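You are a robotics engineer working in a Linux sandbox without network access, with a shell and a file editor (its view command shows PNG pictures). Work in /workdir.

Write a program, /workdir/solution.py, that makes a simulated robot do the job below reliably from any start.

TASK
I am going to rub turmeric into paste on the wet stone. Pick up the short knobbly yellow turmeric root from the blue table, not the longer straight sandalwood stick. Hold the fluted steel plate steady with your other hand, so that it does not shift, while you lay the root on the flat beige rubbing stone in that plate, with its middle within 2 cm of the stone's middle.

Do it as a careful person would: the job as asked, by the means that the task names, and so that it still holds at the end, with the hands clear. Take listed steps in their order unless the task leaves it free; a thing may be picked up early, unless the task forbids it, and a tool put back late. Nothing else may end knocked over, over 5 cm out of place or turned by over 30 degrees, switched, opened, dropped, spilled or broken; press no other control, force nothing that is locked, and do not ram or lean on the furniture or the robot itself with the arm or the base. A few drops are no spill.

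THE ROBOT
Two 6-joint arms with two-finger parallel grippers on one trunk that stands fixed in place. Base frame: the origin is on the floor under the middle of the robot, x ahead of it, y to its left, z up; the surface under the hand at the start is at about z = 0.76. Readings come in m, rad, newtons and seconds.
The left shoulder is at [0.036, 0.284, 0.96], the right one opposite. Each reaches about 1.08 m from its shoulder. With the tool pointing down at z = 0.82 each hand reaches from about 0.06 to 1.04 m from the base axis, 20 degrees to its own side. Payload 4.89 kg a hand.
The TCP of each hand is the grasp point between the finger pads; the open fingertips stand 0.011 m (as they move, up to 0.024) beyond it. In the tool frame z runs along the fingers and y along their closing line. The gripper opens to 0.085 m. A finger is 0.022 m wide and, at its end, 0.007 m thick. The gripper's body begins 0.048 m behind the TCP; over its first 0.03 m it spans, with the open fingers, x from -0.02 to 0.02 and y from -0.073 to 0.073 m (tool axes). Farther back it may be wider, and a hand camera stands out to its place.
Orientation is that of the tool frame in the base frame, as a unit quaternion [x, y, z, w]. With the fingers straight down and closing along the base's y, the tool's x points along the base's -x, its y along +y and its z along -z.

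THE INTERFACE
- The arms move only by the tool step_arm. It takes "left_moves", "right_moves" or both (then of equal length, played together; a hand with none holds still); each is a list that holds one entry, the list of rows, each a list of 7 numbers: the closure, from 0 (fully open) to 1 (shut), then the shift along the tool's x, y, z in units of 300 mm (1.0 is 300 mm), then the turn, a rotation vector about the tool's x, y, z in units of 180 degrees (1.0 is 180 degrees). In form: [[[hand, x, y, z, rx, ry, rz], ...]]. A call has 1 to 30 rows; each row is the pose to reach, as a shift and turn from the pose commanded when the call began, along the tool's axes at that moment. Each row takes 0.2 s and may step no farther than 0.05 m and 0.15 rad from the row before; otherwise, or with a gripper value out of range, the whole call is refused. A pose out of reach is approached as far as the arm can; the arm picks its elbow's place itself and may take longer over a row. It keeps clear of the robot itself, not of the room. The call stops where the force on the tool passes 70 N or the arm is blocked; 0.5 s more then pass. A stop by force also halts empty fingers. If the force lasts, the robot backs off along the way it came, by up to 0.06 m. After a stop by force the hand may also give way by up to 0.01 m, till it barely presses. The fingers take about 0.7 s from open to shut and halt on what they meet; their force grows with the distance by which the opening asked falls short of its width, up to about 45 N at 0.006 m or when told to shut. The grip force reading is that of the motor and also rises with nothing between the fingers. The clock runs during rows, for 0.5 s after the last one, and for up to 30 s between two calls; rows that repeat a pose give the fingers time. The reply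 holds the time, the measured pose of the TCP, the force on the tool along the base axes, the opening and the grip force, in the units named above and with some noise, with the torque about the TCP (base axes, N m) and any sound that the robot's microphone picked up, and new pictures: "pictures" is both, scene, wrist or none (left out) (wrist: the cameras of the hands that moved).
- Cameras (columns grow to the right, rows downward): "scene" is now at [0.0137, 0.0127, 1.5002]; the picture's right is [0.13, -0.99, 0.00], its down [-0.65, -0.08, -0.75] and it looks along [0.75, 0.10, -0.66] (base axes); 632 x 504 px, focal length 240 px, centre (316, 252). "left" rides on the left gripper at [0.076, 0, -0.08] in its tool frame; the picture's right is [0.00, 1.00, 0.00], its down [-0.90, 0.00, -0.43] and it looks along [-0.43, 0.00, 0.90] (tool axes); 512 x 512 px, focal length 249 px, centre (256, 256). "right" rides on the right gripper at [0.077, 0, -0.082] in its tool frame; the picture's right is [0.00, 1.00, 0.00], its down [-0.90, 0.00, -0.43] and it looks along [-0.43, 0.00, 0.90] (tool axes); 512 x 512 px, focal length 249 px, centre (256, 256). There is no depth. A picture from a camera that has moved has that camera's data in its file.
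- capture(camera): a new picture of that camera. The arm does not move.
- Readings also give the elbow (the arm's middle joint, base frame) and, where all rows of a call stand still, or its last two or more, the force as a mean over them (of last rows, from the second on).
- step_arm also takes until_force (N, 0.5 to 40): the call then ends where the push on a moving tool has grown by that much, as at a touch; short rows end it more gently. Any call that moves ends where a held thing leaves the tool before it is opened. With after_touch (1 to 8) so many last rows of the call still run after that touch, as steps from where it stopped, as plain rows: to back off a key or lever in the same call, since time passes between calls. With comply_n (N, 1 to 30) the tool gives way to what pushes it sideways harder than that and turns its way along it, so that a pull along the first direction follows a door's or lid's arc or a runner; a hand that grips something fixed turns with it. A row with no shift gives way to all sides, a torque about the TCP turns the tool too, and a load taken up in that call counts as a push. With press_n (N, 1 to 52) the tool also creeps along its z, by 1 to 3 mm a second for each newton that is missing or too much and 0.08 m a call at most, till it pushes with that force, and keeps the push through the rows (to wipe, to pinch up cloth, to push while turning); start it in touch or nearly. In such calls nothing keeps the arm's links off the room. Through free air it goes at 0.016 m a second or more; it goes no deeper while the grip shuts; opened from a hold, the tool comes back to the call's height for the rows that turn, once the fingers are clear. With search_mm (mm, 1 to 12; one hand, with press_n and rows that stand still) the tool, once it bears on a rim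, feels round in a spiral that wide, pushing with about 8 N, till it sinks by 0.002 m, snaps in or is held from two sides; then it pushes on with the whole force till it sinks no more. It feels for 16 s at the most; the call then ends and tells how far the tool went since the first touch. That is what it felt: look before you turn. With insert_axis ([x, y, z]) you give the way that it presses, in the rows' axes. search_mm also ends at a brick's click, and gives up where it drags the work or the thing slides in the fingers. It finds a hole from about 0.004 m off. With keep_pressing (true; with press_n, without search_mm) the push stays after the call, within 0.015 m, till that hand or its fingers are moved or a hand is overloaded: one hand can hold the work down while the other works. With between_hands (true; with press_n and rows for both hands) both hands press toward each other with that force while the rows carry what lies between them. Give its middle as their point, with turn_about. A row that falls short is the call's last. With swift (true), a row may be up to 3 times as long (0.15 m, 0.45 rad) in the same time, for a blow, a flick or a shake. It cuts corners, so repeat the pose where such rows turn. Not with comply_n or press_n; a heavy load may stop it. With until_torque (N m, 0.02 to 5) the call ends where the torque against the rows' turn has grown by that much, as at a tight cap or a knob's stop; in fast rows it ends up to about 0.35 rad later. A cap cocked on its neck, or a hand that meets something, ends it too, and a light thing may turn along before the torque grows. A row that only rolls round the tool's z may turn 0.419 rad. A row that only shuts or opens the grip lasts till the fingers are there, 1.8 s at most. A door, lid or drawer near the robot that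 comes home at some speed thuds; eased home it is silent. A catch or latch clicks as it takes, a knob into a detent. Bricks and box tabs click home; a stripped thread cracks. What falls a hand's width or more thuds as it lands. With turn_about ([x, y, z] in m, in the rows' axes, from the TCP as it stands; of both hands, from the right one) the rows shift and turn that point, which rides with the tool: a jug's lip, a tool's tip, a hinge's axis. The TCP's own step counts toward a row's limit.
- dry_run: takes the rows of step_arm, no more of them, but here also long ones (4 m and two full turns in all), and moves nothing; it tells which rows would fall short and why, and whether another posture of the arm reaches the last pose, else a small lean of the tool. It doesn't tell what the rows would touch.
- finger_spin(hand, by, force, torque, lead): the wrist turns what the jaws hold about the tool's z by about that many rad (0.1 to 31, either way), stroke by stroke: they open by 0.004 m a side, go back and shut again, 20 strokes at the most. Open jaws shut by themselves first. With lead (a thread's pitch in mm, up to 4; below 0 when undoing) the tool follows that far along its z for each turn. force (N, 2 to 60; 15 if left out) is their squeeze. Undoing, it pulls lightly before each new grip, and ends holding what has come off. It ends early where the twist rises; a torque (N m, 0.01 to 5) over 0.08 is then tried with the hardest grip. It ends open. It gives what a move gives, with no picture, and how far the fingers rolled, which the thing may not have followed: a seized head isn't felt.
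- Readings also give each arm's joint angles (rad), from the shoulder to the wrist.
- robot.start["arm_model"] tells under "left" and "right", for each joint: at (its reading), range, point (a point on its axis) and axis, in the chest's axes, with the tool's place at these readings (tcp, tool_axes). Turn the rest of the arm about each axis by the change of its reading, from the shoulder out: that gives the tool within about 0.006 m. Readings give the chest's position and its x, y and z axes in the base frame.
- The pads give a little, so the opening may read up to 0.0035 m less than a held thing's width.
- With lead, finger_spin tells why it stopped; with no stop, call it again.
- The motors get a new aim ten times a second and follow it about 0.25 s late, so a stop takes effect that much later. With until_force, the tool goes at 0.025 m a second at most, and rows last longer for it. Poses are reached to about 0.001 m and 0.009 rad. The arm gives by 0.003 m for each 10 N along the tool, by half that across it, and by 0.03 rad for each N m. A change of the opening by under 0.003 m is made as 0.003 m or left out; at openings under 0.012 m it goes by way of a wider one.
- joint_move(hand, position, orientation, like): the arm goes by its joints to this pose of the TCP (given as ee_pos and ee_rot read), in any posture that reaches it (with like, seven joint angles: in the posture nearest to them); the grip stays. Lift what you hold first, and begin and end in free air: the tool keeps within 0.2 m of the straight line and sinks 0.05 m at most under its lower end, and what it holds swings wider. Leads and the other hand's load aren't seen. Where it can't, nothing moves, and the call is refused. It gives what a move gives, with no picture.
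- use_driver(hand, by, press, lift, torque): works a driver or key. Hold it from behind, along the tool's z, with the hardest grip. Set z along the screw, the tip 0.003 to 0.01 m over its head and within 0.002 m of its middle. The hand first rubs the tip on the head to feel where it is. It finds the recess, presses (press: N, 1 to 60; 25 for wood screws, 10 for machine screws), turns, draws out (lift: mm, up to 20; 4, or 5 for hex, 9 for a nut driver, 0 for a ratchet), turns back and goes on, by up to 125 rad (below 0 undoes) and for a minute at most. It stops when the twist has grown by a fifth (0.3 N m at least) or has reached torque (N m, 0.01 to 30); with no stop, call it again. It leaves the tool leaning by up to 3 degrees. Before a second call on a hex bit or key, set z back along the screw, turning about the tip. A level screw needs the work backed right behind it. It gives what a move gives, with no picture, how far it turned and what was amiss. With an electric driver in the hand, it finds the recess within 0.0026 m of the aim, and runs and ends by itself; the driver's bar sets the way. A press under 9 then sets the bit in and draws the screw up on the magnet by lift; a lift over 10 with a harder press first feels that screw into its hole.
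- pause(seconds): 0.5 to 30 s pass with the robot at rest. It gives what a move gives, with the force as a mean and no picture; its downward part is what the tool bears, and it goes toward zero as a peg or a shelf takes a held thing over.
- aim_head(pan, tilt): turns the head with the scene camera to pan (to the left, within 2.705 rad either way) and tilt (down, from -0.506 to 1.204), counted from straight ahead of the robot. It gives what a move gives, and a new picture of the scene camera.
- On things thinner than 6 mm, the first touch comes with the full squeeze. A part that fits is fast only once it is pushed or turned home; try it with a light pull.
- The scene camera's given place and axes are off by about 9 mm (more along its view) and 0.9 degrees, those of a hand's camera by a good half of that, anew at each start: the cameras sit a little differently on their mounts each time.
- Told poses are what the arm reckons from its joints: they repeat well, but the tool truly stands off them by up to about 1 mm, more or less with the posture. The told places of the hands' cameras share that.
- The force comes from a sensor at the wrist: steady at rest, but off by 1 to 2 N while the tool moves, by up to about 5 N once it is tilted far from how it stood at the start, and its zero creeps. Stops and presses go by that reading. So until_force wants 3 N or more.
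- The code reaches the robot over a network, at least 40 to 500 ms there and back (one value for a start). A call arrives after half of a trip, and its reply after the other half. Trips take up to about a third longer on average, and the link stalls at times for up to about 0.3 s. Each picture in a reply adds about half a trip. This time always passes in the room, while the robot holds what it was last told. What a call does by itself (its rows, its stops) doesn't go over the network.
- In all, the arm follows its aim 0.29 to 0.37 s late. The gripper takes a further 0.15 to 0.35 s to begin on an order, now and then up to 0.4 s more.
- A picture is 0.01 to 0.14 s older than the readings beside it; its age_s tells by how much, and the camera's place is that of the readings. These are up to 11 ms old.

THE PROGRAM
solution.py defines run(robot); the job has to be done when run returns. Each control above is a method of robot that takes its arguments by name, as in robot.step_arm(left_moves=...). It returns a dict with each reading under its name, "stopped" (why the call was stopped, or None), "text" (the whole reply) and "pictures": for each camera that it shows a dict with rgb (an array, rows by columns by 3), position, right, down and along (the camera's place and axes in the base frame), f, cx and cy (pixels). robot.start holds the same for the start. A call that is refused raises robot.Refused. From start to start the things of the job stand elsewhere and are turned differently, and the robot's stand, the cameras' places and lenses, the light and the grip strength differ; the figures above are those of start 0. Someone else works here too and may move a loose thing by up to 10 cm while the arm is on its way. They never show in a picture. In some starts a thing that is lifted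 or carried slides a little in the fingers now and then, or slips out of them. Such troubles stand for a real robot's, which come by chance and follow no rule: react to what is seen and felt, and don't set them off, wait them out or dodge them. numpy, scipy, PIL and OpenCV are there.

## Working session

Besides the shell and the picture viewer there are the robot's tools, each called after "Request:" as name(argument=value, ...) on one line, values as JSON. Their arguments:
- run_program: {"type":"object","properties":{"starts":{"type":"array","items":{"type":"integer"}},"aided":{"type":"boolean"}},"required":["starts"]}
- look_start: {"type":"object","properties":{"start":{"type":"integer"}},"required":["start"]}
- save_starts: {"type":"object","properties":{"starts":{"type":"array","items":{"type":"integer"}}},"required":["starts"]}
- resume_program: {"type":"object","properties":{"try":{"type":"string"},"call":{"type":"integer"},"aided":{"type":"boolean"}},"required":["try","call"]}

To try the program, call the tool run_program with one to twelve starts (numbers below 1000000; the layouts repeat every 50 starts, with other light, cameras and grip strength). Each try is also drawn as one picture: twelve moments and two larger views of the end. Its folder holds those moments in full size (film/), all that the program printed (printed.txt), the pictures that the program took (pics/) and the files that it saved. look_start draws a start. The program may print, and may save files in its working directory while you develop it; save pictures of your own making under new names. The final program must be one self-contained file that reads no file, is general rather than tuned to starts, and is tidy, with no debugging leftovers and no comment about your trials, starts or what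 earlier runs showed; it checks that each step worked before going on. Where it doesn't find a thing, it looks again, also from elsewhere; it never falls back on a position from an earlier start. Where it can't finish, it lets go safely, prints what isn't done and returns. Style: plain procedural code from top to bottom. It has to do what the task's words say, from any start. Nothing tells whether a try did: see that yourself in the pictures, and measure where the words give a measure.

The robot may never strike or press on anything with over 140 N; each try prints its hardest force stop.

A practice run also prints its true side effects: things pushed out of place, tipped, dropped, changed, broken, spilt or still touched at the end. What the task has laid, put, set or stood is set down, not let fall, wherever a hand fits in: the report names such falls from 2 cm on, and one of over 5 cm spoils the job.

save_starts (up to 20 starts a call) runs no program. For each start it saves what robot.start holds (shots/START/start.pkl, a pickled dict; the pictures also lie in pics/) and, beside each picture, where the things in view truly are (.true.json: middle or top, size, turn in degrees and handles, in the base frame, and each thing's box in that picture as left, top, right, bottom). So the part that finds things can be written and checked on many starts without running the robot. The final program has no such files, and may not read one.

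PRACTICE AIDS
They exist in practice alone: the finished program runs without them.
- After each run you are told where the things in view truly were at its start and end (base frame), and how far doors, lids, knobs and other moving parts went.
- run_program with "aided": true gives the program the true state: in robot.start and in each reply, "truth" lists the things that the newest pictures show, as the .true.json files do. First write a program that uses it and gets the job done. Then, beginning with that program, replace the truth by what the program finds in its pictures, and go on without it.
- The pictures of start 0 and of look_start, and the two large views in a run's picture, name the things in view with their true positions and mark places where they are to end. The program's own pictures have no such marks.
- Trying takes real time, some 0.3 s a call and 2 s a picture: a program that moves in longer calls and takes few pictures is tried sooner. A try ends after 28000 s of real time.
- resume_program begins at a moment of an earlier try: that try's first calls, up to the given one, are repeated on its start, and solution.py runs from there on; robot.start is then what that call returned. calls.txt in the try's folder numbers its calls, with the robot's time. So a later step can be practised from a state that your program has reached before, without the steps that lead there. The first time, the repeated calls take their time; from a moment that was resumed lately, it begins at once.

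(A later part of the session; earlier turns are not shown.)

Request:
run_program(starts=[1039,2035,3024,4028,5007,6043,7020,8011,9046,10004,11037,12016])

```text
start 1039: the program ran to its end; ended at 87 s after 45 calls; force stops 0; side effects: none; picture: runs/030_start1039/film.png
truly, at the start (base frame, m): turmeric root middle [0.775, 0.204, 0.767], turned -90.0 degrees; fluted steel plate middle [0.975, -0.151, 0.771], turned -90.0 degrees; rubbing stone top [0.968, -0.159, 0.775], turned -90.0 degrees; rubbing stone middle [0.975, -0.158, 0.769], turned -90.0 degrees; almond middle [0.9, 0.211, 0.764], turned 30.0 degrees; small steel bowl middle [0.945, -0.405, 0.775], turned -90.0 degrees
truly, at the end (base frame, m): turmeric root middle [0.974, -0.158, 0.782], turned -151.0 degrees; fluted steel plate middle [0.976, -0.152, 0.771], turned -90.0 degrees; rubbing stone top [0.968, -0.159, 0.775], turned -90.0 degrees; right table drawer middle [0.777, -0.465, 0.645], slid to 0.0 (shut 0.0, open 0.3)
truly, parts that move: left table drawer slides from 0 (shut) to 300 (open) mm: 0 at the start, 0 to 0 on the way, 0 at the end; right table drawer slides from 0 (shut) to 300 (open) mm: 0 at the start, 0 to 0 on the way, 0 at the end; dial turns from 0 (shut) to 355 (open) degrees: 0 at the start, 0 to 0 on the way, 0 at the end
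The root lies 1 mm from the stone's middle.
Done: the turmeric root lies on the stone.

start 2035: the program ran to its end; ended at 79 s after 45 calls; force stops 0; side effects: none; picture: runs/030_start2035/film.png
truly, at the start (base frame, m): turmeric root middle [0.879, 0.103, 0.767], turned -90.0 degrees; fluted steel plate middle [1.025, -0.101, 0.771], turned -90.0 degrees; rubbing stone top [1.018, -0.109, 0.775], turned -90.0 degrees; left table drawer middle [0.827, 0.215, 0.645], slid to 0.0 (shut 0.0, open 0.3); almond middle [0.95, 0.261, 0.764], turned 30.0 degrees
truly, at the end (base frame, m): fluted steel plate middle [1.025, -0.102, 0.771], turned -91.0 degrees; rubbing stone top [1.017, -0.109, 0.775], turned -91.0 degrees
truly, parts that move: left table drawer slides from 0 (shut) to 300 (open) mm: 0 at the start, 0 to 0 on the way, 0 at the end; right table drawer slides from 0 (shut) to 300 (open) mm: 0 at the start, 0 to 0 on the way, 0 at the end; dial turns from 0 (shut) to 355 (open) degrees: 0 at the start, 0 to 0 on the way, 0 at the end
The root lies 1 mm from the stone's middle.
Done: the turmeric root lies on the stone.

start 3024: the program ran to its end; ended at 99 s after 45 calls; force stops 0; side effects: none; picture: runs/030_start3024/film.png
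truly, at the start (base frame, m): turmeric root middle [0.591, 0.169, 0.767], turned -90.0 degrees; fluted steel plate middle [0.975, -0.151, 0.771], turned -90.0 degrees; rubbing stone top [0.968, -0.159, 0.775], turned -90.0 degrees; small steel bowl middle [0.945, -0.405, 0.775], turned -90.0 degrees
truly, at the end (base frame, m): turmeric root middle [0.974, -0.157, 0.782], turned -152.0 degrees; fluted steel plate middle [0.975, -0.151, 0.771], turned -90.0 degrees; rubbing stone top [0.968, -0.159, 0.775], turned -90.0 degrees; right table drawer middle [0.777, -0.465, 0.645], slid to 0.0 (shut 0.0, open 0.3)
truly, parts that move: left table drawer slides from 0 (shut) to 300 (open) mm: 0 at the start, 0 to 0 on the way, 0 at the end; right table drawer slides from 0 (shut) to 300 (open) mm: 0 at the start, 0 to 0 on the way, 0 at the end; dial turns from 0 (shut) to 355 (open) degrees: 0 at the start, 0 to 0 on the way, 0 at the end
The root lies 1 mm from the stone's middle.
Done: the turmeric root lies on the stone.

start 4028: the program ran to its end; ended at 95 s after 45 calls; force stops 0; side effects: none; picture: runs/030_start4028/film.png
truly, at the start (base frame, m): turmeric root middle [0.83, 0.224, 0.767], turned -90.0 degrees; fluted steel plate middle [0.975, -0.101, 0.771], turned -90.0 degrees; rubbing stone top [0.968, -0.109, 0.775], turned -90.0 degrees; small steel bowl middle [0.945, -0.355, 0.775], turned -90.0 degrees; rubbing stone middle [0.975, -0.108, 0.769], turned -90.0 degrees; almond middle [0.9, 0.261, 0.764], turned 30.0 degrees; right table drawer middle [0.777, -0.415, 0.645], slid to 0.0 (shut 0.0, open 0.3); face-pack spatula middle [0.945, -0.436, 0.764], turned 7.0 degrees; left table drawer middle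 [0.777, 0.215, 0.645], slid to 0.0 (shut 0.0, open 0.3); almond middle [0.93, 0.178, 0.768], turned 105.0 degrees
truly, at the end (base frame, m): fluted steel plate middle [0.976, -0.102, 0.771], turned -90.0 degrees; rubbing stone top [0.968, -0.109, 0.775], turned -90.0 degrees; right table drawer middle [0.777, -0.415, 0.645], slid to 0.0 (shut 0.0, open 0.3)
truly, parts that move: right table drawer slides from 0 (shut) to 300 (open) mm: 0 at the start, 0 to 0 on the way, 0 at the end; left table drawer slides from 0 (shut) to 300 (open) mm: 0 at the start, 0 to 0 on the way, 0 at the end; dial turns from 0 (shut) to 355 (open) degrees: 0 at the start, 0 to 0 on the way, 0 at the end
The root lies 4 mm from the stone's middle.
Done: the turmeric root lies on the stone.

start 5007: the program ran to its end; ended at 78 s after 45 calls; force stops 0; side effects: none; picture: runs/030_start5007/film.png
truly, at the start (base frame, m): turmeric root middle [0.728, -0.025, 0.767], turned -90.0 degrees; fluted steel plate middle [1.025, -0.051, 0.771], turned -90.0 degrees; rubbing stone top [1.018, -0.059, 0.775], turned -90.0 degrees; almond middle [0.95, 0.311, 0.764], turned 30.0 degrees; almond middle [0.98, 0.228, 0.768], turned 105.0 degrees; wide steel bowl middle [0.995, 0.225, 0.776], turned -90.0 degrees; left table drawer middle [0.827, 0.265, 0.645], slid to 0.0 (shut 0.0, open 0.3); almond middle [0.998, 0.241, 0.768], turned 80.0 degrees; almond middle [0.995, 0.211, 0.768], turned -70.0 degrees; nutmeg middle [1.02, 0.37, 0.769], turned -70.0 degrees; almond middle [1.015, 0.224, 0.768], turned -85.0 degrees; small steel bowl middle [0.995, -0.305, 0.775], turned -90.0 degrees; right table drawer middle [0.827, -0.365, 0.645], slid to 0.0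 (shut 0.0, open 0.3); face-pack spatula middle [0.995, -0.386, 0.764], turned 7.0 degrees; hand mirror middle [0.99, 0.55, 0.766], turned -82.0 degrees; sandalwood stick middle [1.09, 0.315, 0.768], turned 10.0 degrees
truly, at the end (base frame, m): turmeric root middle [1.022, -0.058, 0.782], turned -148.0 degrees; fluted steel plate middle [1.025, -0.052, 0.771], turned -91.0 degrees; rubbing stone top [1.017, -0.059, 0.775], turned -91.0 degrees
truly, parts that move: left table drawer slides from 0 (shut) to 300 (open) mm: 0 at the start, 0 to 0 on the way, 0 at the end; right table drawer slides from 0 (shut) to 300 (open) mm: 0 at the start, 0 to 0 on the way, 0 at the end; dial turns from 0 (shut) to 355 (open) degrees: 0 at the start, 0 to 0 on the way, 0 at the end
The root lies 2 mm from the stone's middle.
Done: the turmeric root lies on the stone.

start 6043: the program ran to its end; ended at 85 s after 45 calls; force stops 0; side effects: none; picture: runs/030_start6043/film.png
truly, at the start (base frame, m): turmeric root middle [0.719, -0.152, 0.767], turned -90.0 degrees; fluted steel plate middle [1.025, -0.151, 0.771], turned -90.0 degrees; rubbing stone top [1.018, -0.159, 0.775], turned -90.0 degrees; left table drawer middle [0.827, 0.165, 0.645], slid to 0.0 (shut 0.0, open 0.3); almond middle [0.95, 0.211, 0.764], turned 30.0 degrees; almond middle [0.945, 0.064, 0.764], turned -50.0 degrees
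truly, at the end (base frame, m): fluted steel plate middle [1.025, -0.151, 0.771], turned -90.0 degrees; rubbing stone top [1.018, -0.159, 0.775], turned -90.0 degrees; right table drawer middle [0.827, -0.465, 0.645], slid to 0.0 (shut 0.0, open 0.3)
truly, parts that move: left table drawer slides from 0 (shut) to 300 (open) mm: 0 at the start, 0 to 0 on the way, 0 at the end; right table drawer slides from 0 (shut) to 300 (open) mm: 0 at the start, 0 to 0 on the way, 0 at the end; dial turns from 0 (shut) to 355 (open) degrees: 0 at the start, 0 to 0 on the way, 0 at the end
The root lies 1 mm from the stone's middle.
Done: the turmeric root lies on the stone.

start 7020: the program ran to its end; ended at 80 s after 45 calls; force stops 0; side effects: none; picture: runs/030_start7020/film.png
truly, at the start (base frame, m): turmeric root middle [0.835, 0.197, 0.767], turned -90.0 degrees; fluted steel plate middle [0.975, -0.051, 0.771], turned -90.0 degrees; rubbing stone top [0.968, -0.059, 0.775], turned -90.0 degrees; almond middle [0.9, 0.311, 0.764], turned 30.0 degrees; almond middle [0.895, 0.164, 0.764], turned -50.0 degrees; almond middle [0.93, 0.228, 0.768], turned 105.0 degrees; wide steel bowl middle [0.945, 0.225, 0.776], turned -90.0 degrees; left table drawer middle [0.777, 0.265, 0.645], slid to 0.0 (shut 0.0, open 0.3); almond middle [0.948, 0.241, 0.768], turned 80.0 degrees; almond middle [0.945, 0.211, 0.768], turned -70.0 degrees; almond middle [0.965, 0.224, 0.768], turned -85.0 degrees; nutmeg middle [0.97, 0.37, 0.769], turned -70.0 degrees; sandalwood stick middle [1.04, 0.315, 0.768], turned 10.0 degrees; hand mirror middle [0.94, 0.55, 0.766], turned -82.0 degrees
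truly, at the end (base frame, m): fluted steel plate middle [0.975, -0.051, 0.771], turned -90.0 degrees; rubbing stone top [0.967, -0.059, 0.775], turned -90.0 degrees; right table drawer middle [0.777, -0.365, 0.645], slid to 0.0 (shut 0.0, open 0.3)
truly, parts that move: left table drawer slides from 0 (shut) to 300 (open) mm: 0 at the start, 0 to 0 on the way, 0 at the end; right table drawer slides from 0 (shut) to 300 (open) mm: 0 at the start, 0 to 0 on the way, 0 at the end; dial turns from 0 (shut) to 355 (open) degrees: 0 at the start, 0 to 0 on the way, 0 at the end
The root lies 1 mm from the stone's middle.
Done: the turmeric root lies on the stone.

start 8011: the program ran to its end; ended at 82 s after 46 calls; force stops 0; side effects: none; picture: runs/030_start8011/film.png
truly, at the start (base frame, m): turmeric root middle [0.739, 0.318, 0.767], turned -90.0 degrees; fluted steel plate middle [0.975, -0.101, 0.771], turned -90.0 degrees; rubbing stone top [0.968, -0.109, 0.775], turned -90.0 degrees; almond middle [0.9, 0.261, 0.764], turned 30.0 degrees; almond middle [0.895, 0.114, 0.764], turned -50.0 degrees; almond middle [0.93, 0.178, 0.768], turned 105.0 degrees; wide steel bowl middle [0.945, 0.175, 0.776], turned -90.0 degrees; almond middle [0.948, 0.191, 0.768], turned 80.0 degrees; almond middle [0.945, 0.161, 0.768], turned -70.0 degrees; left table drawer middle [0.777, 0.215, 0.645], slid to 0.0 (shut 0.0, open 0.3); nutmeg middle [0.97, 0.32, 0.769], turned -70.0 degrees; almond middle [0.965, 0.174, 0.768], turned -85.0 degrees; small steel bowl middle [0.945, -0.355, 0.775], turned -90.0 degrees; hand mirror middle [0.94, 0.5, 0.766], turned -82.0 degrees; face-pack spatula middle [0.945, -0.436, 0.764], turned 7.0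 degrees; sandalwood stick middle [1.04, 0.265, 0.768], turned 10.0 degrees
truly, at the end (base frame, m): fluted steel plate middle [0.975, -0.102, 0.771], turned -90.0 degrees; rubbing stone top [0.967, -0.109, 0.775], turned -90.0 degrees; right table drawer middle [0.777, -0.415, 0.645], slid to 0.0 (shut 0.0, open 0.3)
truly, parts that move: left table drawer slides from 0 (shut) to 300 (open) mm: 0 at the start, 0 to 0 on the way, 0 at the end; right table drawer slides from 0 (shut) to 300 (open) mm: 0 at the start, 0 to 0 on the way, 0 at the end; dial turns from 0 (shut) to 355 (open) degrees: 0 at the start, 0 to 0 on the way, 0 at the end
The root lies 2 mm from the stone's middle.
Done: the turmeric root lies on the stone.

start 9046: the program ran to its end; ended at 84 s after 45 calls; force stops 0; side effects: none; picture: runs/030_start9046/film.png
truly, at the start (base frame, m): turmeric root middle [0.63, 0.127, 0.767], turned -90.0 degrees; fluted steel plate middle [0.975, -0.051, 0.771], turned -90.0 degrees; rubbing stone top [0.968, -0.059, 0.775], turned -90.0 degrees; almond middle [0.9, 0.311, 0.764], turned 30.0 degrees; almond middle [0.93, 0.228, 0.768], turned 105.0 degrees; small steel bowl middle [0.945, -0.305, 0.775], turned -90.0 degrees; wide steel bowl middle [0.945, 0.225, 0.776], turned -90.0 degrees; almond middle [0.948, 0.241, 0.768], turned 80.0 degrees; almond middle [0.945, 0.211, 0.768], turned -70.0 degrees; left table drawer middle [0.777, 0.265, 0.645], slid to 0.0 (shut 0.0, open 0.3); face-pack spatula middle [0.945, -0.386, 0.764], turned 7.0 degrees; nutmeg middle [0.97, 0.37, 0.769], turned -70.0 degrees; almond middle [0.965, 0.224, 0.768], turned -85.0 degrees; right table drawer middle [0.777,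 -0.365, 0.645], slid to 0.0 (shut 0.0, open 0.3); hand mirror middle [0.94, 0.55, 0.766], turned -82.0 degrees; teaspoon middle [0.955, -0.435, 0.767], turned -4.0 degrees
truly, at the end (base frame, m): turmeric root middle [0.972, -0.056, 0.782], turned -147.0 degrees; fluted steel plate middle [0.974, -0.051, 0.771], turned -90.0 degrees; rubbing stone top [0.967, -0.058, 0.775], turned -90.0 degrees; right table drawer middle [0.777, -0.365, 0.645], slid to 0.0 (shut 0.0, open 0.3)
truly, parts that move: left table drawer slides from 0 (shut) to 300 (open) mm: 0 at the start, 0 to 0 on the way, 0 at the end; right table drawer slides from 0 (shut) to 300 (open) mm: 0 at the start, 0 to 0 on the way, 0 at the end; dial turns from 0 (shut) to 355 (open) degrees: 0 at the start, 0 to 0 on the way, 0 at the end
The root lies 0 mm from the stone's middle.
Done: the turmeric root lies on the stone.

start 10004: the program ran to its end; ended at 75 s after 45 calls; force stops 0; side effects: none; picture: runs/030_start10004/film.png
truly, at the start (base frame, m): turmeric root middle [0.662, -0.153, 0.767], turned -90.0 degrees; fluted steel plate middle [1.025, -0.151, 0.771], turned -90.0 degrees; rubbing stone top [1.018, -0.159, 0.775], turned -90.0 degrees; small steel bowl middle [0.995, -0.405, 0.775], turned -90.0 degrees; right table drawer middle [0.827, -0.465, 0.645], slid to 0.0 (shut 0.0, open 0.3); face-pack spatula middle [0.995, -0.486, 0.764], turned 7.0 degrees; teaspoon middle [1.005, -0.535, 0.767], turned -4.0 degrees
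truly, at the end (base frame, m): turmeric root middle [1.021, -0.155, 0.782], turned -154.0 degrees; fluted steel plate middle [1.025, -0.151, 0.771], turned -90.0 degrees; rubbing stone top [1.017, -0.158, 0.775], turned -90.0 degrees; right table drawer middle [0.827, -0.465, 0.645], slid to 0.0 (shut 0.0, open 0.3)
truly, parts that move: right table drawer slides from 0 (shut) to 300 (open) mm: 0 at the start, 0 to 0 on the way, 0 at the end; left table drawer slides from 0 (shut) to 300 (open) mm: 0 at the start, 0 to 0 on the way, 0 at the end; dial turns from 0 (shut) to 355 (open) degrees: 0 at the start, 0 to 0 on the way, 0 at the end
The root lies 2 mm from the stone's middle.
Done: the turmeric root lies on the stone.

start 11037: the program ran to its end; ended at 90 s after 45 calls; force stops 0; side effects: none; picture: runs/030_start11037/film.png
truly, at the start (base frame, m): turmeric root middle [0.684, -0.038, 0.767], turned -90.0 degrees; fluted steel plate middle [0.925, -0.051, 0.771], turned -90.0 degrees; rubbing stone top [0.918, -0.059, 0.775], turned -90.0 degrees; almond middle [0.85, 0.311, 0.764], turned 30.0 degrees; almond middle [0.845, 0.164, 0.764], turned -50.0 degrees; almond middle [0.88, 0.228, 0.768], turned 105.0 degrees; wide steel bowl middle [0.895, 0.225, 0.776], turned -90.0 degrees; almond middle [0.898, 0.241, 0.768], turned 80.0 degrees; almond middle [0.895, 0.211, 0.768], turned -70.0 degrees; almond middle [0.915, 0.224, 0.768], turned -85.0 degrees; nutmeg middle [0.92, 0.37, 0.769], turned -70.0 degrees; left table drawer middle [0.727, 0.265, 0.645], slid to 0.0 (shut 0.0, open 0.3); sandalwood stick middle [0.99, 0.315, 0.768], turned 10.0 degrees; hand mirror middle [0.89, 0.55, 0.766], turned -82.0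 degrees; small steel bowl middle [0.895, -0.305, 0.775], turned -90.0 degrees; face-pack spatula middle [0.895, -0.386, 0.764], turned 7.0 degrees
truly, at the end (base frame, m): turmeric root middle [0.924, -0.057, 0.782], turned -145.0 degrees; fluted steel plate middle [0.925, -0.051, 0.771], turned -90.0 degrees; rubbing stone top [0.917, -0.058, 0.775], turned -90.0 degrees; hand mirror middle [0.89, 0.55, 0.766], turned -82.0 degrees; right table drawer middle [0.727, -0.365, 0.645], slid to 0.0 (shut 0.0, open 0.3); sponge middle [0.91, -0.68, 0.776]; face-pack spatula middle [0.895, -0.386, 0.764], turned 7.0 degrees; lid middle [0.95, -0.52, 0.8], turned -90.0 degrees; teaspoon middle [0.905, -0.435, 0.767], turned -4.0 degrees
truly, parts that move: left table drawer slides from 0 (shut) to 300 (open) mm: 0 at the start, 0 to 0 on the way, 0 at the end; right table drawer slides from 0 (shut) to 300 (open) mm: 0 at the start, 0 to 0 on the way, 0 at the end; dial turns from 0 (shut) to 355 (open) degrees: 0 at the start, 0 to 0 on the way, 0 at the end
The root lies 2 mm from the stone's middle.
Done: the turmeric root lies on the stone.

start 12016: the program ran to its end; ended at 81 s after 46 calls; force stops 0; side effects: none; picture: runs/030_start12016/film.png
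truly, at the start (base frame, m): turmeric root middle [0.729, 0.298, 0.767], turned -90.0 degrees; fluted steel plate middle [0.925, -0.101, 0.771], turned -90.0 degrees; rubbing stone top [0.918, -0.109, 0.775], turned -90.0 degrees; almond middle [0.85, 0.261, 0.764], turned 30.0 degrees; almond middle [0.845, 0.114, 0.764], turned -50.0 degrees; almond middle [0.88, 0.178, 0.768], turned 105.0 degrees; left table drawer middle [0.727, 0.215, 0.645], slid to 0.0 (shut 0.0, open 0.3); wide steel bowl middle [0.895, 0.175, 0.776], turned -90.0 degrees; almond middle [0.898, 0.191, 0.768], turned 80.0 degrees; almond middle [0.895, 0.161, 0.768], turned -70.0 degrees; nutmeg middle [0.92, 0.32, 0.769], turned -70.0 degrees; almond middle [0.915, 0.174, 0.768], turned -85.0 degrees; rubbing stone middle [0.925, -0.108, 0.769], turned -90.0 degrees; small steel bowl middle [0.895, -0.355, 0.775], turned -90.0 degrees; hand mirror middle [0.89, 0.5, 0.766], turned -82.0 degrees; face-pack spatula middle [0.895, -0.436, 0.764], turned 7.0 degrees
truly, at the end (base frame, m): turmeric root middle [0.923, -0.107, 0.782], turned -149.0 degrees; fluted steel plate middle [0.925, -0.101, 0.771], turned -90.0 degrees; rubbing stone top [0.918, -0.109, 0.775], turned -90.0 degrees; right table drawer middle [0.727, -0.415, 0.645], slid to 0.0 (shut 0.0, open 0.3); hand mirror middle [0.89, 0.5, 0.766], turned -82.0 degrees; face-pack spatula middle [0.895, -0.436, 0.764], turned 7.0 degrees; lid middle [0.95, -0.57, 0.8], turned -90.0 degrees; teaspoon middle [0.905, -0.485, 0.767], turned -4.0 degrees; small steel bowl middle [0.895, -0.355, 0.775], turned -90.0 degrees
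truly, parts that move: left table drawer slides from 0 (shut) to 300 (open) mm: 0 at the start, 0 to 0 on the way, 0 at the end; right table drawer slides from 0 (shut) to 300 (open) mm: 0 at the start, 0 to 0 on the way, 0 at the end; dial turns from 0 (shut) to 355 (open) degrees: 0 at the start, 0 to 0 on the way, 0 at the end
The root lies 1 mm from the stone's middle.
Done: the turmeric root lies on the stone.
```

```bash
cd /workdir && md5sum solution.py dev/solution_v4.py && ls -d runs/030_start* && ls runs/030_start2035* runs/030_start2035*/pics | head -80
```

```text
f60ac4a97dfeaa247b244996988d8eb7  solution.py
f60ac4a97dfeaa247b244996988d8eb7  dev/solution_v4.py
runs/030_start10004
runs/030_start1039
runs/030_start11037
runs/030_start12016
runs/030_start2035
runs/030_start3024
runs/030_start4028
runs/030_start5007
runs/030_start6043
runs/030_start7020
runs/030_start8011
runs/030_start9046
runs/030_start2035:
calls.txt
film
film.png
pics
printed.txt
solution.py

runs/030_start2035/pics:
000_left.json
000_left.png
000_right.json
000_right.png
000_scene.json
000_scene.png
002_left.json
002_left.png
004_right.json
004_right.png
008_scene.json
008_scene.png
012_right.json
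012_right.png
014_right.json
014_right.png
016_right.json
016_right.png
030_left.json
030_left.png
032_left.json
032_left.png
038_right.json
038_right.png
041_right.json
041_right.png
048_right.json
048_right.png
056_scene.json
056_scene.png
```

```bash
cd /workdir && wc -l solution.py && cat solution.py | head -420
```

```text
732 solution.py
"""Lay the turmeric root on the rubbing stone while the other hand holds the plate.

A hand's attitude is (heading, lean, roll): the fingers lean from straight down toward
the heading, and the hand is then rolled about its fingers. At roll 0 the hand camera
is underneath, at half a turn it is on top and looks straight down past the fingertips.
"""
import cv2
import numpy as np
from scipy import ndimage
from scipy.optimize import least_squares
from scipy.spatial.transform import Rotation

# The robot (m, rad).
SIDE = {"left": 1, "right": -1}
ARM_BASE = np.array([0.06, 0.42, 0.96])
ARM_OFFSET, WRIST_LENGTH, TOOL_LENGTH = 0.134, 0.100, 0.242
MAX_STRETCH, MAX_TWIST = 0.808, 2.95
FULL_OPENING = 0.085
TIP, PAD_HALF_WIDTH = 0.0245, 0.011
UP = np.array([0.0, 0.0, 1.0])
# Straight pieces of the outline of one half of the open gripper, in the tool frame.
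GRIPPER_EDGES = np.array([[(-10.2, 42.5, -20.0), (-10.2, 42.5, 4.0)],
                          [(-5.0, 42.5, 11.3), (7.0, 42.5, 11.3)],
                          [(10.3, 44.0, 9.5), (10.3, 48.5, 9.5)],
                          [(7.5, 55.7, -10.0), (7.5, 55.7, -21.0)],
                          [(11.0, 1.0, -49.8), (11.0, 4.0, -49.0)],
                          [(11.0, 7.3, -48.0), (11.0, 11.5, -48.0)]]) / 1000

# The things (m); heights count from the table top.
TABLE_Z = 0.76
TABLE_COLOUR = np.array([0.76, 0.87, 1.0], np.float32)
WORK_MIDDLE, RELAY_MIDDLE = (0.9, 0.0), (0.74, 0.0)
ROOT_LENGTH, ROOT_WIDTH, ROOT_HALF_HEIGHT = 0.054, 0.014, 0.0065
PLATE_RADIUS, RIM_HEIGHT, STONE_HEIGHT = 0.0865, 0.021, 0.015

# The way of working (m).
LOOK_HEIGHT, CHECK_HEIGHT, CARRY_HEIGHT = 0.09, 0.03, 0.038
ROOT_OPENING, ROOT_PINCH, RIM_OPENING = 0.040, 0.0012, 0.020
RIM_DEPTH, GRIP_RADIUS = 0.009, 0.088
GOOD_ENOUGH = 0.012
ATTEMPTS = 7

state = {}


class Unfinished(Exception):
    """The job cannot be carried on."""


# ---------------------------------------------------------------- moving

def direction(heading):
    return np.array([np.cos(heading), np.sin(heading), 0.0])


def at_height(point, height):
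    return np.array([point[0], point[1], TABLE_Z + height])


def distance(a, b):
    return float(np.hypot(a[0] - b[0], a[1] - b[1]))


def tool_axes(attitude):
    heading, lean, roll = attitude
    return Rotation.from_euler("ZYZ", [heading, np.pi - lean, roll]).as_matrix()


def pose(hand):
    reading = state["reading"]
    return np.array(reading[hand + "_ee_pos"]), Rotation.from_quat(reading[hand + "_ee_rot"]).as_matrix()


def opening(hand):
    return state["reading"][hand + "_gripper_width"]


def from_base(hand, point):
    return point - ARM_BASE * [1, SIDE[hand], 1]


def bearing(hand, point):
    offset = from_base(hand, point)
    return np.arctan2(offset[1], offset[0])


def hands_by_distance(point):
    return sorted(SIDE, key=lambda hand: np.linalg.norm(from_base(hand, point)))


def reachable(hand, position, attitude):
    """Whether the elbow stays bent and the last joint inside its range."""
    axes = tool_axes(attitude)
    wrist = from_base(hand, position - TOOL_LENGTH * axes[:, 2])
    azimuth = np.arctan2(wrist[1], wrist[0]) + SIDE[hand] * np.arcsin(ARM_OFFSET / np.hypot(*wrist[:2]))
    across = direction(azimuth + np.pi / 2)
    link = np.cross(axes[:, 2], across)
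    link /= np.linalg.norm(link)
    stretch = np.linalg.norm(np.cross(wrist - WRIST_LENGTH * link, across))
    twist = np.arctan2(link @ axes[:, 1], -link @ axes[:, 0])
    unwrapped_twist = azimuth - attitude[0] + attitude[2]
    return stretch < MAX_STRETCH and abs(twist) < MAX_TWIST and abs(twist - unwrapped_twist) < 1.0


def send(hand, steps, **options):
    closure = 1.0 - state["asked"][hand] / FULL_OPENING
    rows = [[closure] + [float(value) for value in step] for step in steps]
    state["reading"] = state["robot"].step_arm(**{hand + "_moves": [rows]}, **options)
    return state["reading"]["stopped"]


def set_jaws(hand, width):
    state["asked"][hand] = width
    send(hand, np.zeros((4, 6)))
    return opening(hand)


def move(hand, target, attitude=None, width=None, stride=0.04, **options):
    """Go along a straight line; gives the reason if the arm was stopped on the way."""
    start, start_axes = pose(hand)
    first = state["attitude"][hand]
    last = first if attitude is None else np.array(attitude)
    if width is not None:
        state["asked"][hand] = width
    residue = Rotation.from_matrix(start_axes @ tool_axes(first).T).as_rotvec()
    change = last - first
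    turn = np.hypot(abs(change[0]) + abs(change[2]), change[1]) + np.linalg.norm(residue)
    count = int(max(np.linalg.norm(target - start) / stride, turn / 0.13)) + 1
    for shares in np.array_split(np.arange(1, count + 1) / count, (count + 21) // 22):
        here, axes = pose(hand)
        steps = []
        for share in shares:
            aim = Rotation.from_rotvec(residue * (1 - share)).as_matrix() @ tool_axes(first + share * change)
            shift = axes.T @ (start + share * (target - start) - here)
            steps.append(np.r_[shift / 0.3, Rotation.from_matrix(axes.T @ aim).as_rotvec() / np.pi])
        stopped = send(hand, steps, **options)
        state["attitude"][hand] = first + shares[-1] * change
        if stopped:
            return stopped
    return None


def arrive(hand, target, attitude=None, width=None, stride=0.04):
    """A move through free air; tells whether the hand got there."""
    move(hand, target, attitude, width, stride)
    return np.linalg.norm(pose(hand)[0] - target) < 0.006


def rise(hand, height):
    move(hand, pose(hand)[0] + height * UP, stride=0.015)


def feel_down(hand, z):
    """Sink gently, at most to this z; tells whether something was touched."""
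    target = pose(hand)[0]
    target[2] = z
    return move(hand, target, stride=0.0015, until_force=4.0) is not None


def park(hand):
    """Take the empty hand up and out to its own side, clear of the head camera's view."""
    side = SIDE[hand]
    place = np.array([0.55, 0.55 * side, TABLE_Z + 0.22])
    here = pose(hand)[0]
    if np.linalg.norm(here - place) < 0.01:
        return
    if here[2] < TABLE_Z + 0.11:
        move(hand, at_height(here, 0.12), stride=0.025)
    move(hand, place, (0.0, 0.0, state["attitude"][hand][2] / 2), FULL_OPENING)


# ---------------------------------------------------------------- seeing

def remounted(picture, axes, error):
    """The picture with its camera shifted and turned by this error, given in tool axes."""
    turn = Rotation.from_rotvec(axes @ error[3:])
    turned = {name: turn.apply(picture[name]) for name in ("right", "down", "along")}
    return {**picture, **turned, "position": picture["position"] + axes @ error[:3]}


def look(camera):
    """A new picture; a hand camera's place is corrected by its calibration."""
    picture = state["robot"].capture(camera=camera)["pictures"][camera]
    if camera in state["mount"]:
        picture = remounted(picture, pose(camera)[1], state["mount"][camera])
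    return picture


def project(picture, points):
    """Columns and rows, counted from the first pixel's centre; far off for points behind."""
    rays = points - picture["position"]
    depth = np.maximum(rays @ picture["along"], 1e-6)
    return np.stack([picture["cx"] - 0.5 + picture["f"] * (rays @ picture["right"]) / depth,
                     picture["cy"] - 0.5 + picture["f"] * (rays @ picture["down"]) / depth], axis=-1)


def sample(image, pixels):
    pixels = np.clip(pixels, -10, 5000).astype(np.float32)
    return cv2.remap(image, pixels[..., 0], pixels[..., 1], cv2.INTER_LINEAR)


def grid(middle, half, step):
    """Points of a level square, as rows along x and columns along y."""
    span = np.arange(-half, half + step / 2, step)
    x, y = np.meshgrid(middle[0] + span, middle[1] + span, indexing="ij")
    return np.stack([x, y, np.full_like(x, middle[2])], axis=-1)


def colours(picture, points):
    """The colours at these points, scaled so that the table has its usual blue; black if unseen."""
    red, green, blue = np.moveaxis(picture["rgb"].astype(np.float32), -1, 0)
    # Overexposure clips red first and would turn orange into yellow.
    red = np.where(red > 250, np.maximum(red, 1.55 * green - 0.55 * blue), red)
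    rgb = np.dstack([red, green, blue])
    table = sample(rgb, project(picture, grid(at_height(WORK_MIDDLE, 0.0), 0.45, 0.01))).reshape(-1, 3)
    table = table[(table[:, 2] > 0.99 * table[:, 0]) & (table[:, 2] > 60)]
    usual = np.median(table, axis=0) if len(table) > 20 else np.full(3, 255.0)
    return sample(rgb, project(picture, points)) * np.maximum(TABLE_COLOUR / usual, 1 / 230)


def is_table(rgb):
    red, green, blue = np.moveaxis(rgb, -1, 0)
    return (blue > 0.55) & ((red < 0.97 * blue) | (blue > 1.08)) & (green < 1.2 * blue)


def is_beige(rgb):
    red, green, blue = np.moveaxis(rgb, -1, 0)
    return (red - 0.8 * blue > 0.1) & (green - blue > 0.5 * (red - green))


def orangeness(rgb):
    red, green, blue = np.moveaxis(rgb, -1, 0)
    return np.minimum(1.4 * (red - green), green - blue) / (np.maximum(red, 0.3) + 0.05)


def steepest_rise(profiles, margin):
    """For each row: where it brightens most steeply, and its values a margin before and after."""
    slopes = ndimage.gaussian_filter1d(profiles, margin / 3.5, axis=1, order=1)
    step = margin + np.argmax(slopes[:, margin:-margin], axis=1)
    rows = np.arange(len(profiles))
    return step, profiles[rows, step - margin], profiles[rows, step + margin]


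def mount_error(picture, position, axes):
    """How far a hand camera sits from its told pose, from the open gripper's dark outline, or None."""
    edges = position + np.concatenate([GRIPPER_EDGES, GRIPPER_EDGES[:, ::-1] * [1, -1, 1]]) @ axes.T
    points = np.linspace(edges[:, 0], edges[:, 1], 8, axis=1).reshape(-1, 3)
    along = np.diff(project(picture, edges), axis=1)[:, 0]
    outward = np.repeat(along[:, ::-1] * [1, -1] / np.linalg.norm(along, axis=1)[:, None], 8, axis=0)
    # The palm may lie below the picture, whose border must not pass for an edge.
    blue = np.pad(picture["rgb"][..., 2].astype(np.float32), ((0, 300), (0, 0)), mode="edge")

    span = np.linspace(-0.021, 0.021, 29)
    shifts = np.stack(np.meshgrid(span, span, 1.3 * span), axis=-1).reshape(-1, 3)
    pixels = project(picture, points[::2] - (shifts @ axes.T)[:, None])
    outside, inside = sample(blue, pixels + 4 * outward[::2]), sample(blue, pixels - 4 * outward[::2])
    contrast = np.maximum(outside - inside, 0) / (outside + 20)
    error = np.r_[shifts[np.argmax(contrast.mean(axis=1))], np.zeros(3)]

    for reach in (8, 4, 2):
        pixels = project(remounted(picture, axes, error), points)
        offsets = np.arange(-reach - 2, reach + 2.01, 0.125)
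        profiles = sample(blue, pixels[:, None] + outward[:, None] * offsets[None, :, None])
        step, darker, lighter = steepest_rise(profiles, 16)
        in_view = pixels[:, 1] < len(picture["rgb"]) - 3
        clear = in_view & (lighter > 1.25 * darker + 10)
        seen = pixels + outward * offsets[step, None]

        def misses(guess):
            return ((project(remounted(picture, axes, guess), points) - seen) * outward).sum(axis=1)[clear]

        error = least_squares(lambda guess: np.r_[np.arctan(misses(guess) / (0.4 * reach)), guess / 0.007],
                              error, x_scale=0.005).x
    return error if np.count_nonzero(np.abs(misses(error)) < 1.0) > 0.75 * np.count_nonzero(in_view) else None


def measure(points):
    """Middle, axis angle, length and width of a patch of level points."""
    mean = points.mean(axis=0)
    along = np.linalg.eigh(np.cov((points - mean)[:, :2].T))[1][:, 1]
    angle = np.arctan2(along[1], along[0])
    low, high = np.percentile((points - mean) @ direction(angle), [1, 99])
    width = 3.6 * np.std((points - mean) @ direction(angle + np.pi / 2))
    return mean + direction(angle) * (low + high) / 2, angle, high - low, width


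def yellow_patches(picture, points, least):
    """The shapes of the orange-yellow patches of at least this strength, each cut at half of its own."""
    rgb = cv2.GaussianBlur(colours(picture, points), (0, 0), 0.8)
    orange = orangeness(rgb)
    labels, _ = ndimage.label(orange > 0.03)
    shapes = []
    for label, box in enumerate(ndimage.find_objects(labels), start=1):
        patch = np.where(labels[box] == label, orange[box], 0.0)
        if patch.max() < least:
            continue
        parts, count = ndimage.label(patch > 0.55 * patch.max() - 0.03)
        for part in range(1, count + 1):
            cells = parts == part
            red, green, blue = np.average(rgb[box][cells], axis=0, weights=patch[cells] ** 2)
            brown = green - blue < 0.95 * (red - green)
            if np.count_nonzero(cells) >= 30 and patch[cells].max() >= least and not brown:
                shapes.append(measure(points[box][cells]))
    return shapes


def lies_free(picture, shape, gap):
    """Whether a patch has bare table round it, with neither end hidden by a finger."""
    middle, angle, length, width = shape
    turns = np.linspace(0, 2 * np.pi, 24, endpoint=False)[:, None]
    ring = (middle + np.cos(turns) * (length / 2 + gap + 0.003) * direction(angle)
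            + np.sin(turns) * (width / 2 + gap) * direction(angle + np.pi / 2))
    rgb = colours(picture, ring[None])[0]
    return is_table(rgb).mean() > 0.55 and min(rgb[0].max(), rgb[12].max()) > 0.35


def find_roots(picture, plate, near=None):
    """Middle and axis angle of whatever has the root's colour and size, the likeliest first."""
    if near is None:
        table = grid(at_height(WORK_MIDDLE, ROOT_HALF_HEIGHT), 0.6, 0.002)
    else:
        table = grid(at_height(near, ROOT_HALF_HEIGHT), 0.16, 0.001)
    stone = grid(at_height(plate, STONE_HEIGHT + ROOT_HALF_HEIGHT), PLATE_RADIUS + 0.02, 0.001)
    roots = []
    for points, in_plate in ((table, False), (stone, True)):
        for shape in yellow_patches(picture, points, 0.18 if in_plate else 0.12):
            middle, angle, length, width = shape
            blur = 2 * np.linalg.norm(middle - picture["position"]) / picture["f"]
            sized = 0.041 - blur < length < 0.065 and 0.007 < width < 0.020 + blur
            if sized and in_plate == (distance(middle, plate) < PLATE_RADIUS):
                if in_plate or lies_free(picture, shape, 0.006 + blur):
                    misfit = abs(length + blur - ROOT_LENGTH) + abs(width - blur / 2 - ROOT_WIDTH)
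                    roots.append((0.0 if in_plate else misfit, middle, angle))
    return [root[1:] for root in sorted(roots, key=lambda root: root[0])]


def find_held_root(picture, hand):
    """The middle of the root between the fingers, or None."""
    expected = pose(hand)[0] + grasp_offset(state["attitude"][hand])
    forward = direction(state["attitude"][hand][0])
    points = grid(expected, 0.06, 0.0005)
    points = points[np.abs((points - expected) @ np.cross(UP, forward)) < 0.012][None]
    orange = orangeness(colours(picture, points)) > 0.19
    if np.count_nonzero(orange) < 500:
        return None
    middle, _, length, _ = measure(points[orange])
    return middle if 0.035 < length < 0.075 else None


def find_plate(picture, near=None):
    """The rough middle of the plate: a dark ring round something beige, on the blue table."""
    step = 0.005
    points = grid(at_height(WORK_MIDDLE if near is None else near, RIM_HEIGHT), 0.7 if near is None else 0.27, step)
    rgb = colours(picture, points)
    radius = np.linalg.norm(grid(np.zeros(3), 0.125, step), axis=-1)

    def share(mask, inner, outer):
        ring = ((radius >= inner) & (radius <= outer)).astype(np.float32)
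        return cv2.filter2D(mask.astype(np.float32), -1, ring / ring.sum(), borderType=cv2.BORDER_CONSTANT)

    score = (share((rgb[..., 2] < 0.55) & (rgb[..., 2] > 0.0), 0.070, 0.087) * share(is_table(rgb), 0.100, 0.125)
             * share(is_beige(rgb), 0.0, 0.042))
    best = np.unravel_index(np.argmax(score), score.shape)
    return points[best] if score[best] > 0.25 else None


def find_rim(picture, near):
    """The plate's exact middle, from a circle fitted to the outer edge of its rim, or None."""
    middle = find_plate(picture, near)
    if middle is None:
        return None
    spokes = np.array([direction(turn) for turn in np.linspace(0, 2 * np.pi, 120, endpoint=False)])
    for reach in (0.016, 0.008, 0.004):
        radii = PLATE_RADIUS + np.arange(-reach - 0.003, reach + 0.003, 0.00025)
        points = middle + spokes[:, None] * radii[None, :, None]
        step, darker, lighter = steepest_rise(np.log(colours(picture, points)[..., 2] + 0.1), 12)
        edge = (middle + spokes * radii[step, None])[lighter > darker + 0.12, :2]
        if len(edge) < 45:
            return None
        fit = least_squares(lambda guess: np.linalg.norm(edge - guess, axis=1) - PLATE_RADIUS, middle[:2],
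                            loss="cauchy", f_scale=max(0.002, reach / 4))
        middle = at_height(fit.x, RIM_HEIGHT)
    return middle if np.count_nonzero(np.abs(fit.fun) < 0.0025) >= 45 else None


def find_stone(picture, plate):
    """The middle of the stone's top, or None unless the whole stone is in view."""
    step = 0.001
    points = grid(at_height(plate, STONE_HEIGHT), PLATE_RADIUS, step)
    mask = is_beige(colours(picture, points)) & (np.linalg.norm(points - plate, axis=-1) < PLATE_RADIUS)
    inside = step * ndimage.distance_transform_edt(ndimage.binary_fill_holes(mask))
    if not 0.044 < inside.max() < 0.062:
        return None
    return points[inside > 0.6 * inside.max()].mean(axis=0)


def find_free_spot(picture):
    """The barest place on the part of the table that both hands reach well."""
    step = 0.005
    points = grid(at_height(RELAY_MIDDLE, ROOT_HALF_HEIGHT), 0.14, step)
    room = step * ndimage.distance_transform_edt(np.pad(is_table(colours(picture, points)), 1))[1:-1, 1:-1]
    return points[np.unravel_index(np.argmax(room), room.shape)] if room.max() > 0.05 else None


def calibrate(hand):
    """Find where the hand's camera really sits, with bright table behind the open fingers."""
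    for x, y in ((0.60, 0.30), (0.66, 0.18), (0.66, 0.42)):
        move(hand, at_height((x, y * SIDE[hand]), 0.14))
        error = mount_error(look(hand), *pose(hand))
        if error is not None:
            state["mount"][hand] = error
            return
    raise Unfinished("the %s hand's camera does not show its fingers clearly" % hand)


def overviews():
    """Pictures of the table: from the head, then from above by either hand."""
    for hand in SIDE:
        park(hand)
    for pan, tilt in ((0.0, 0.72), (0.4, 0.9), (-0.4, 0.9)):
```

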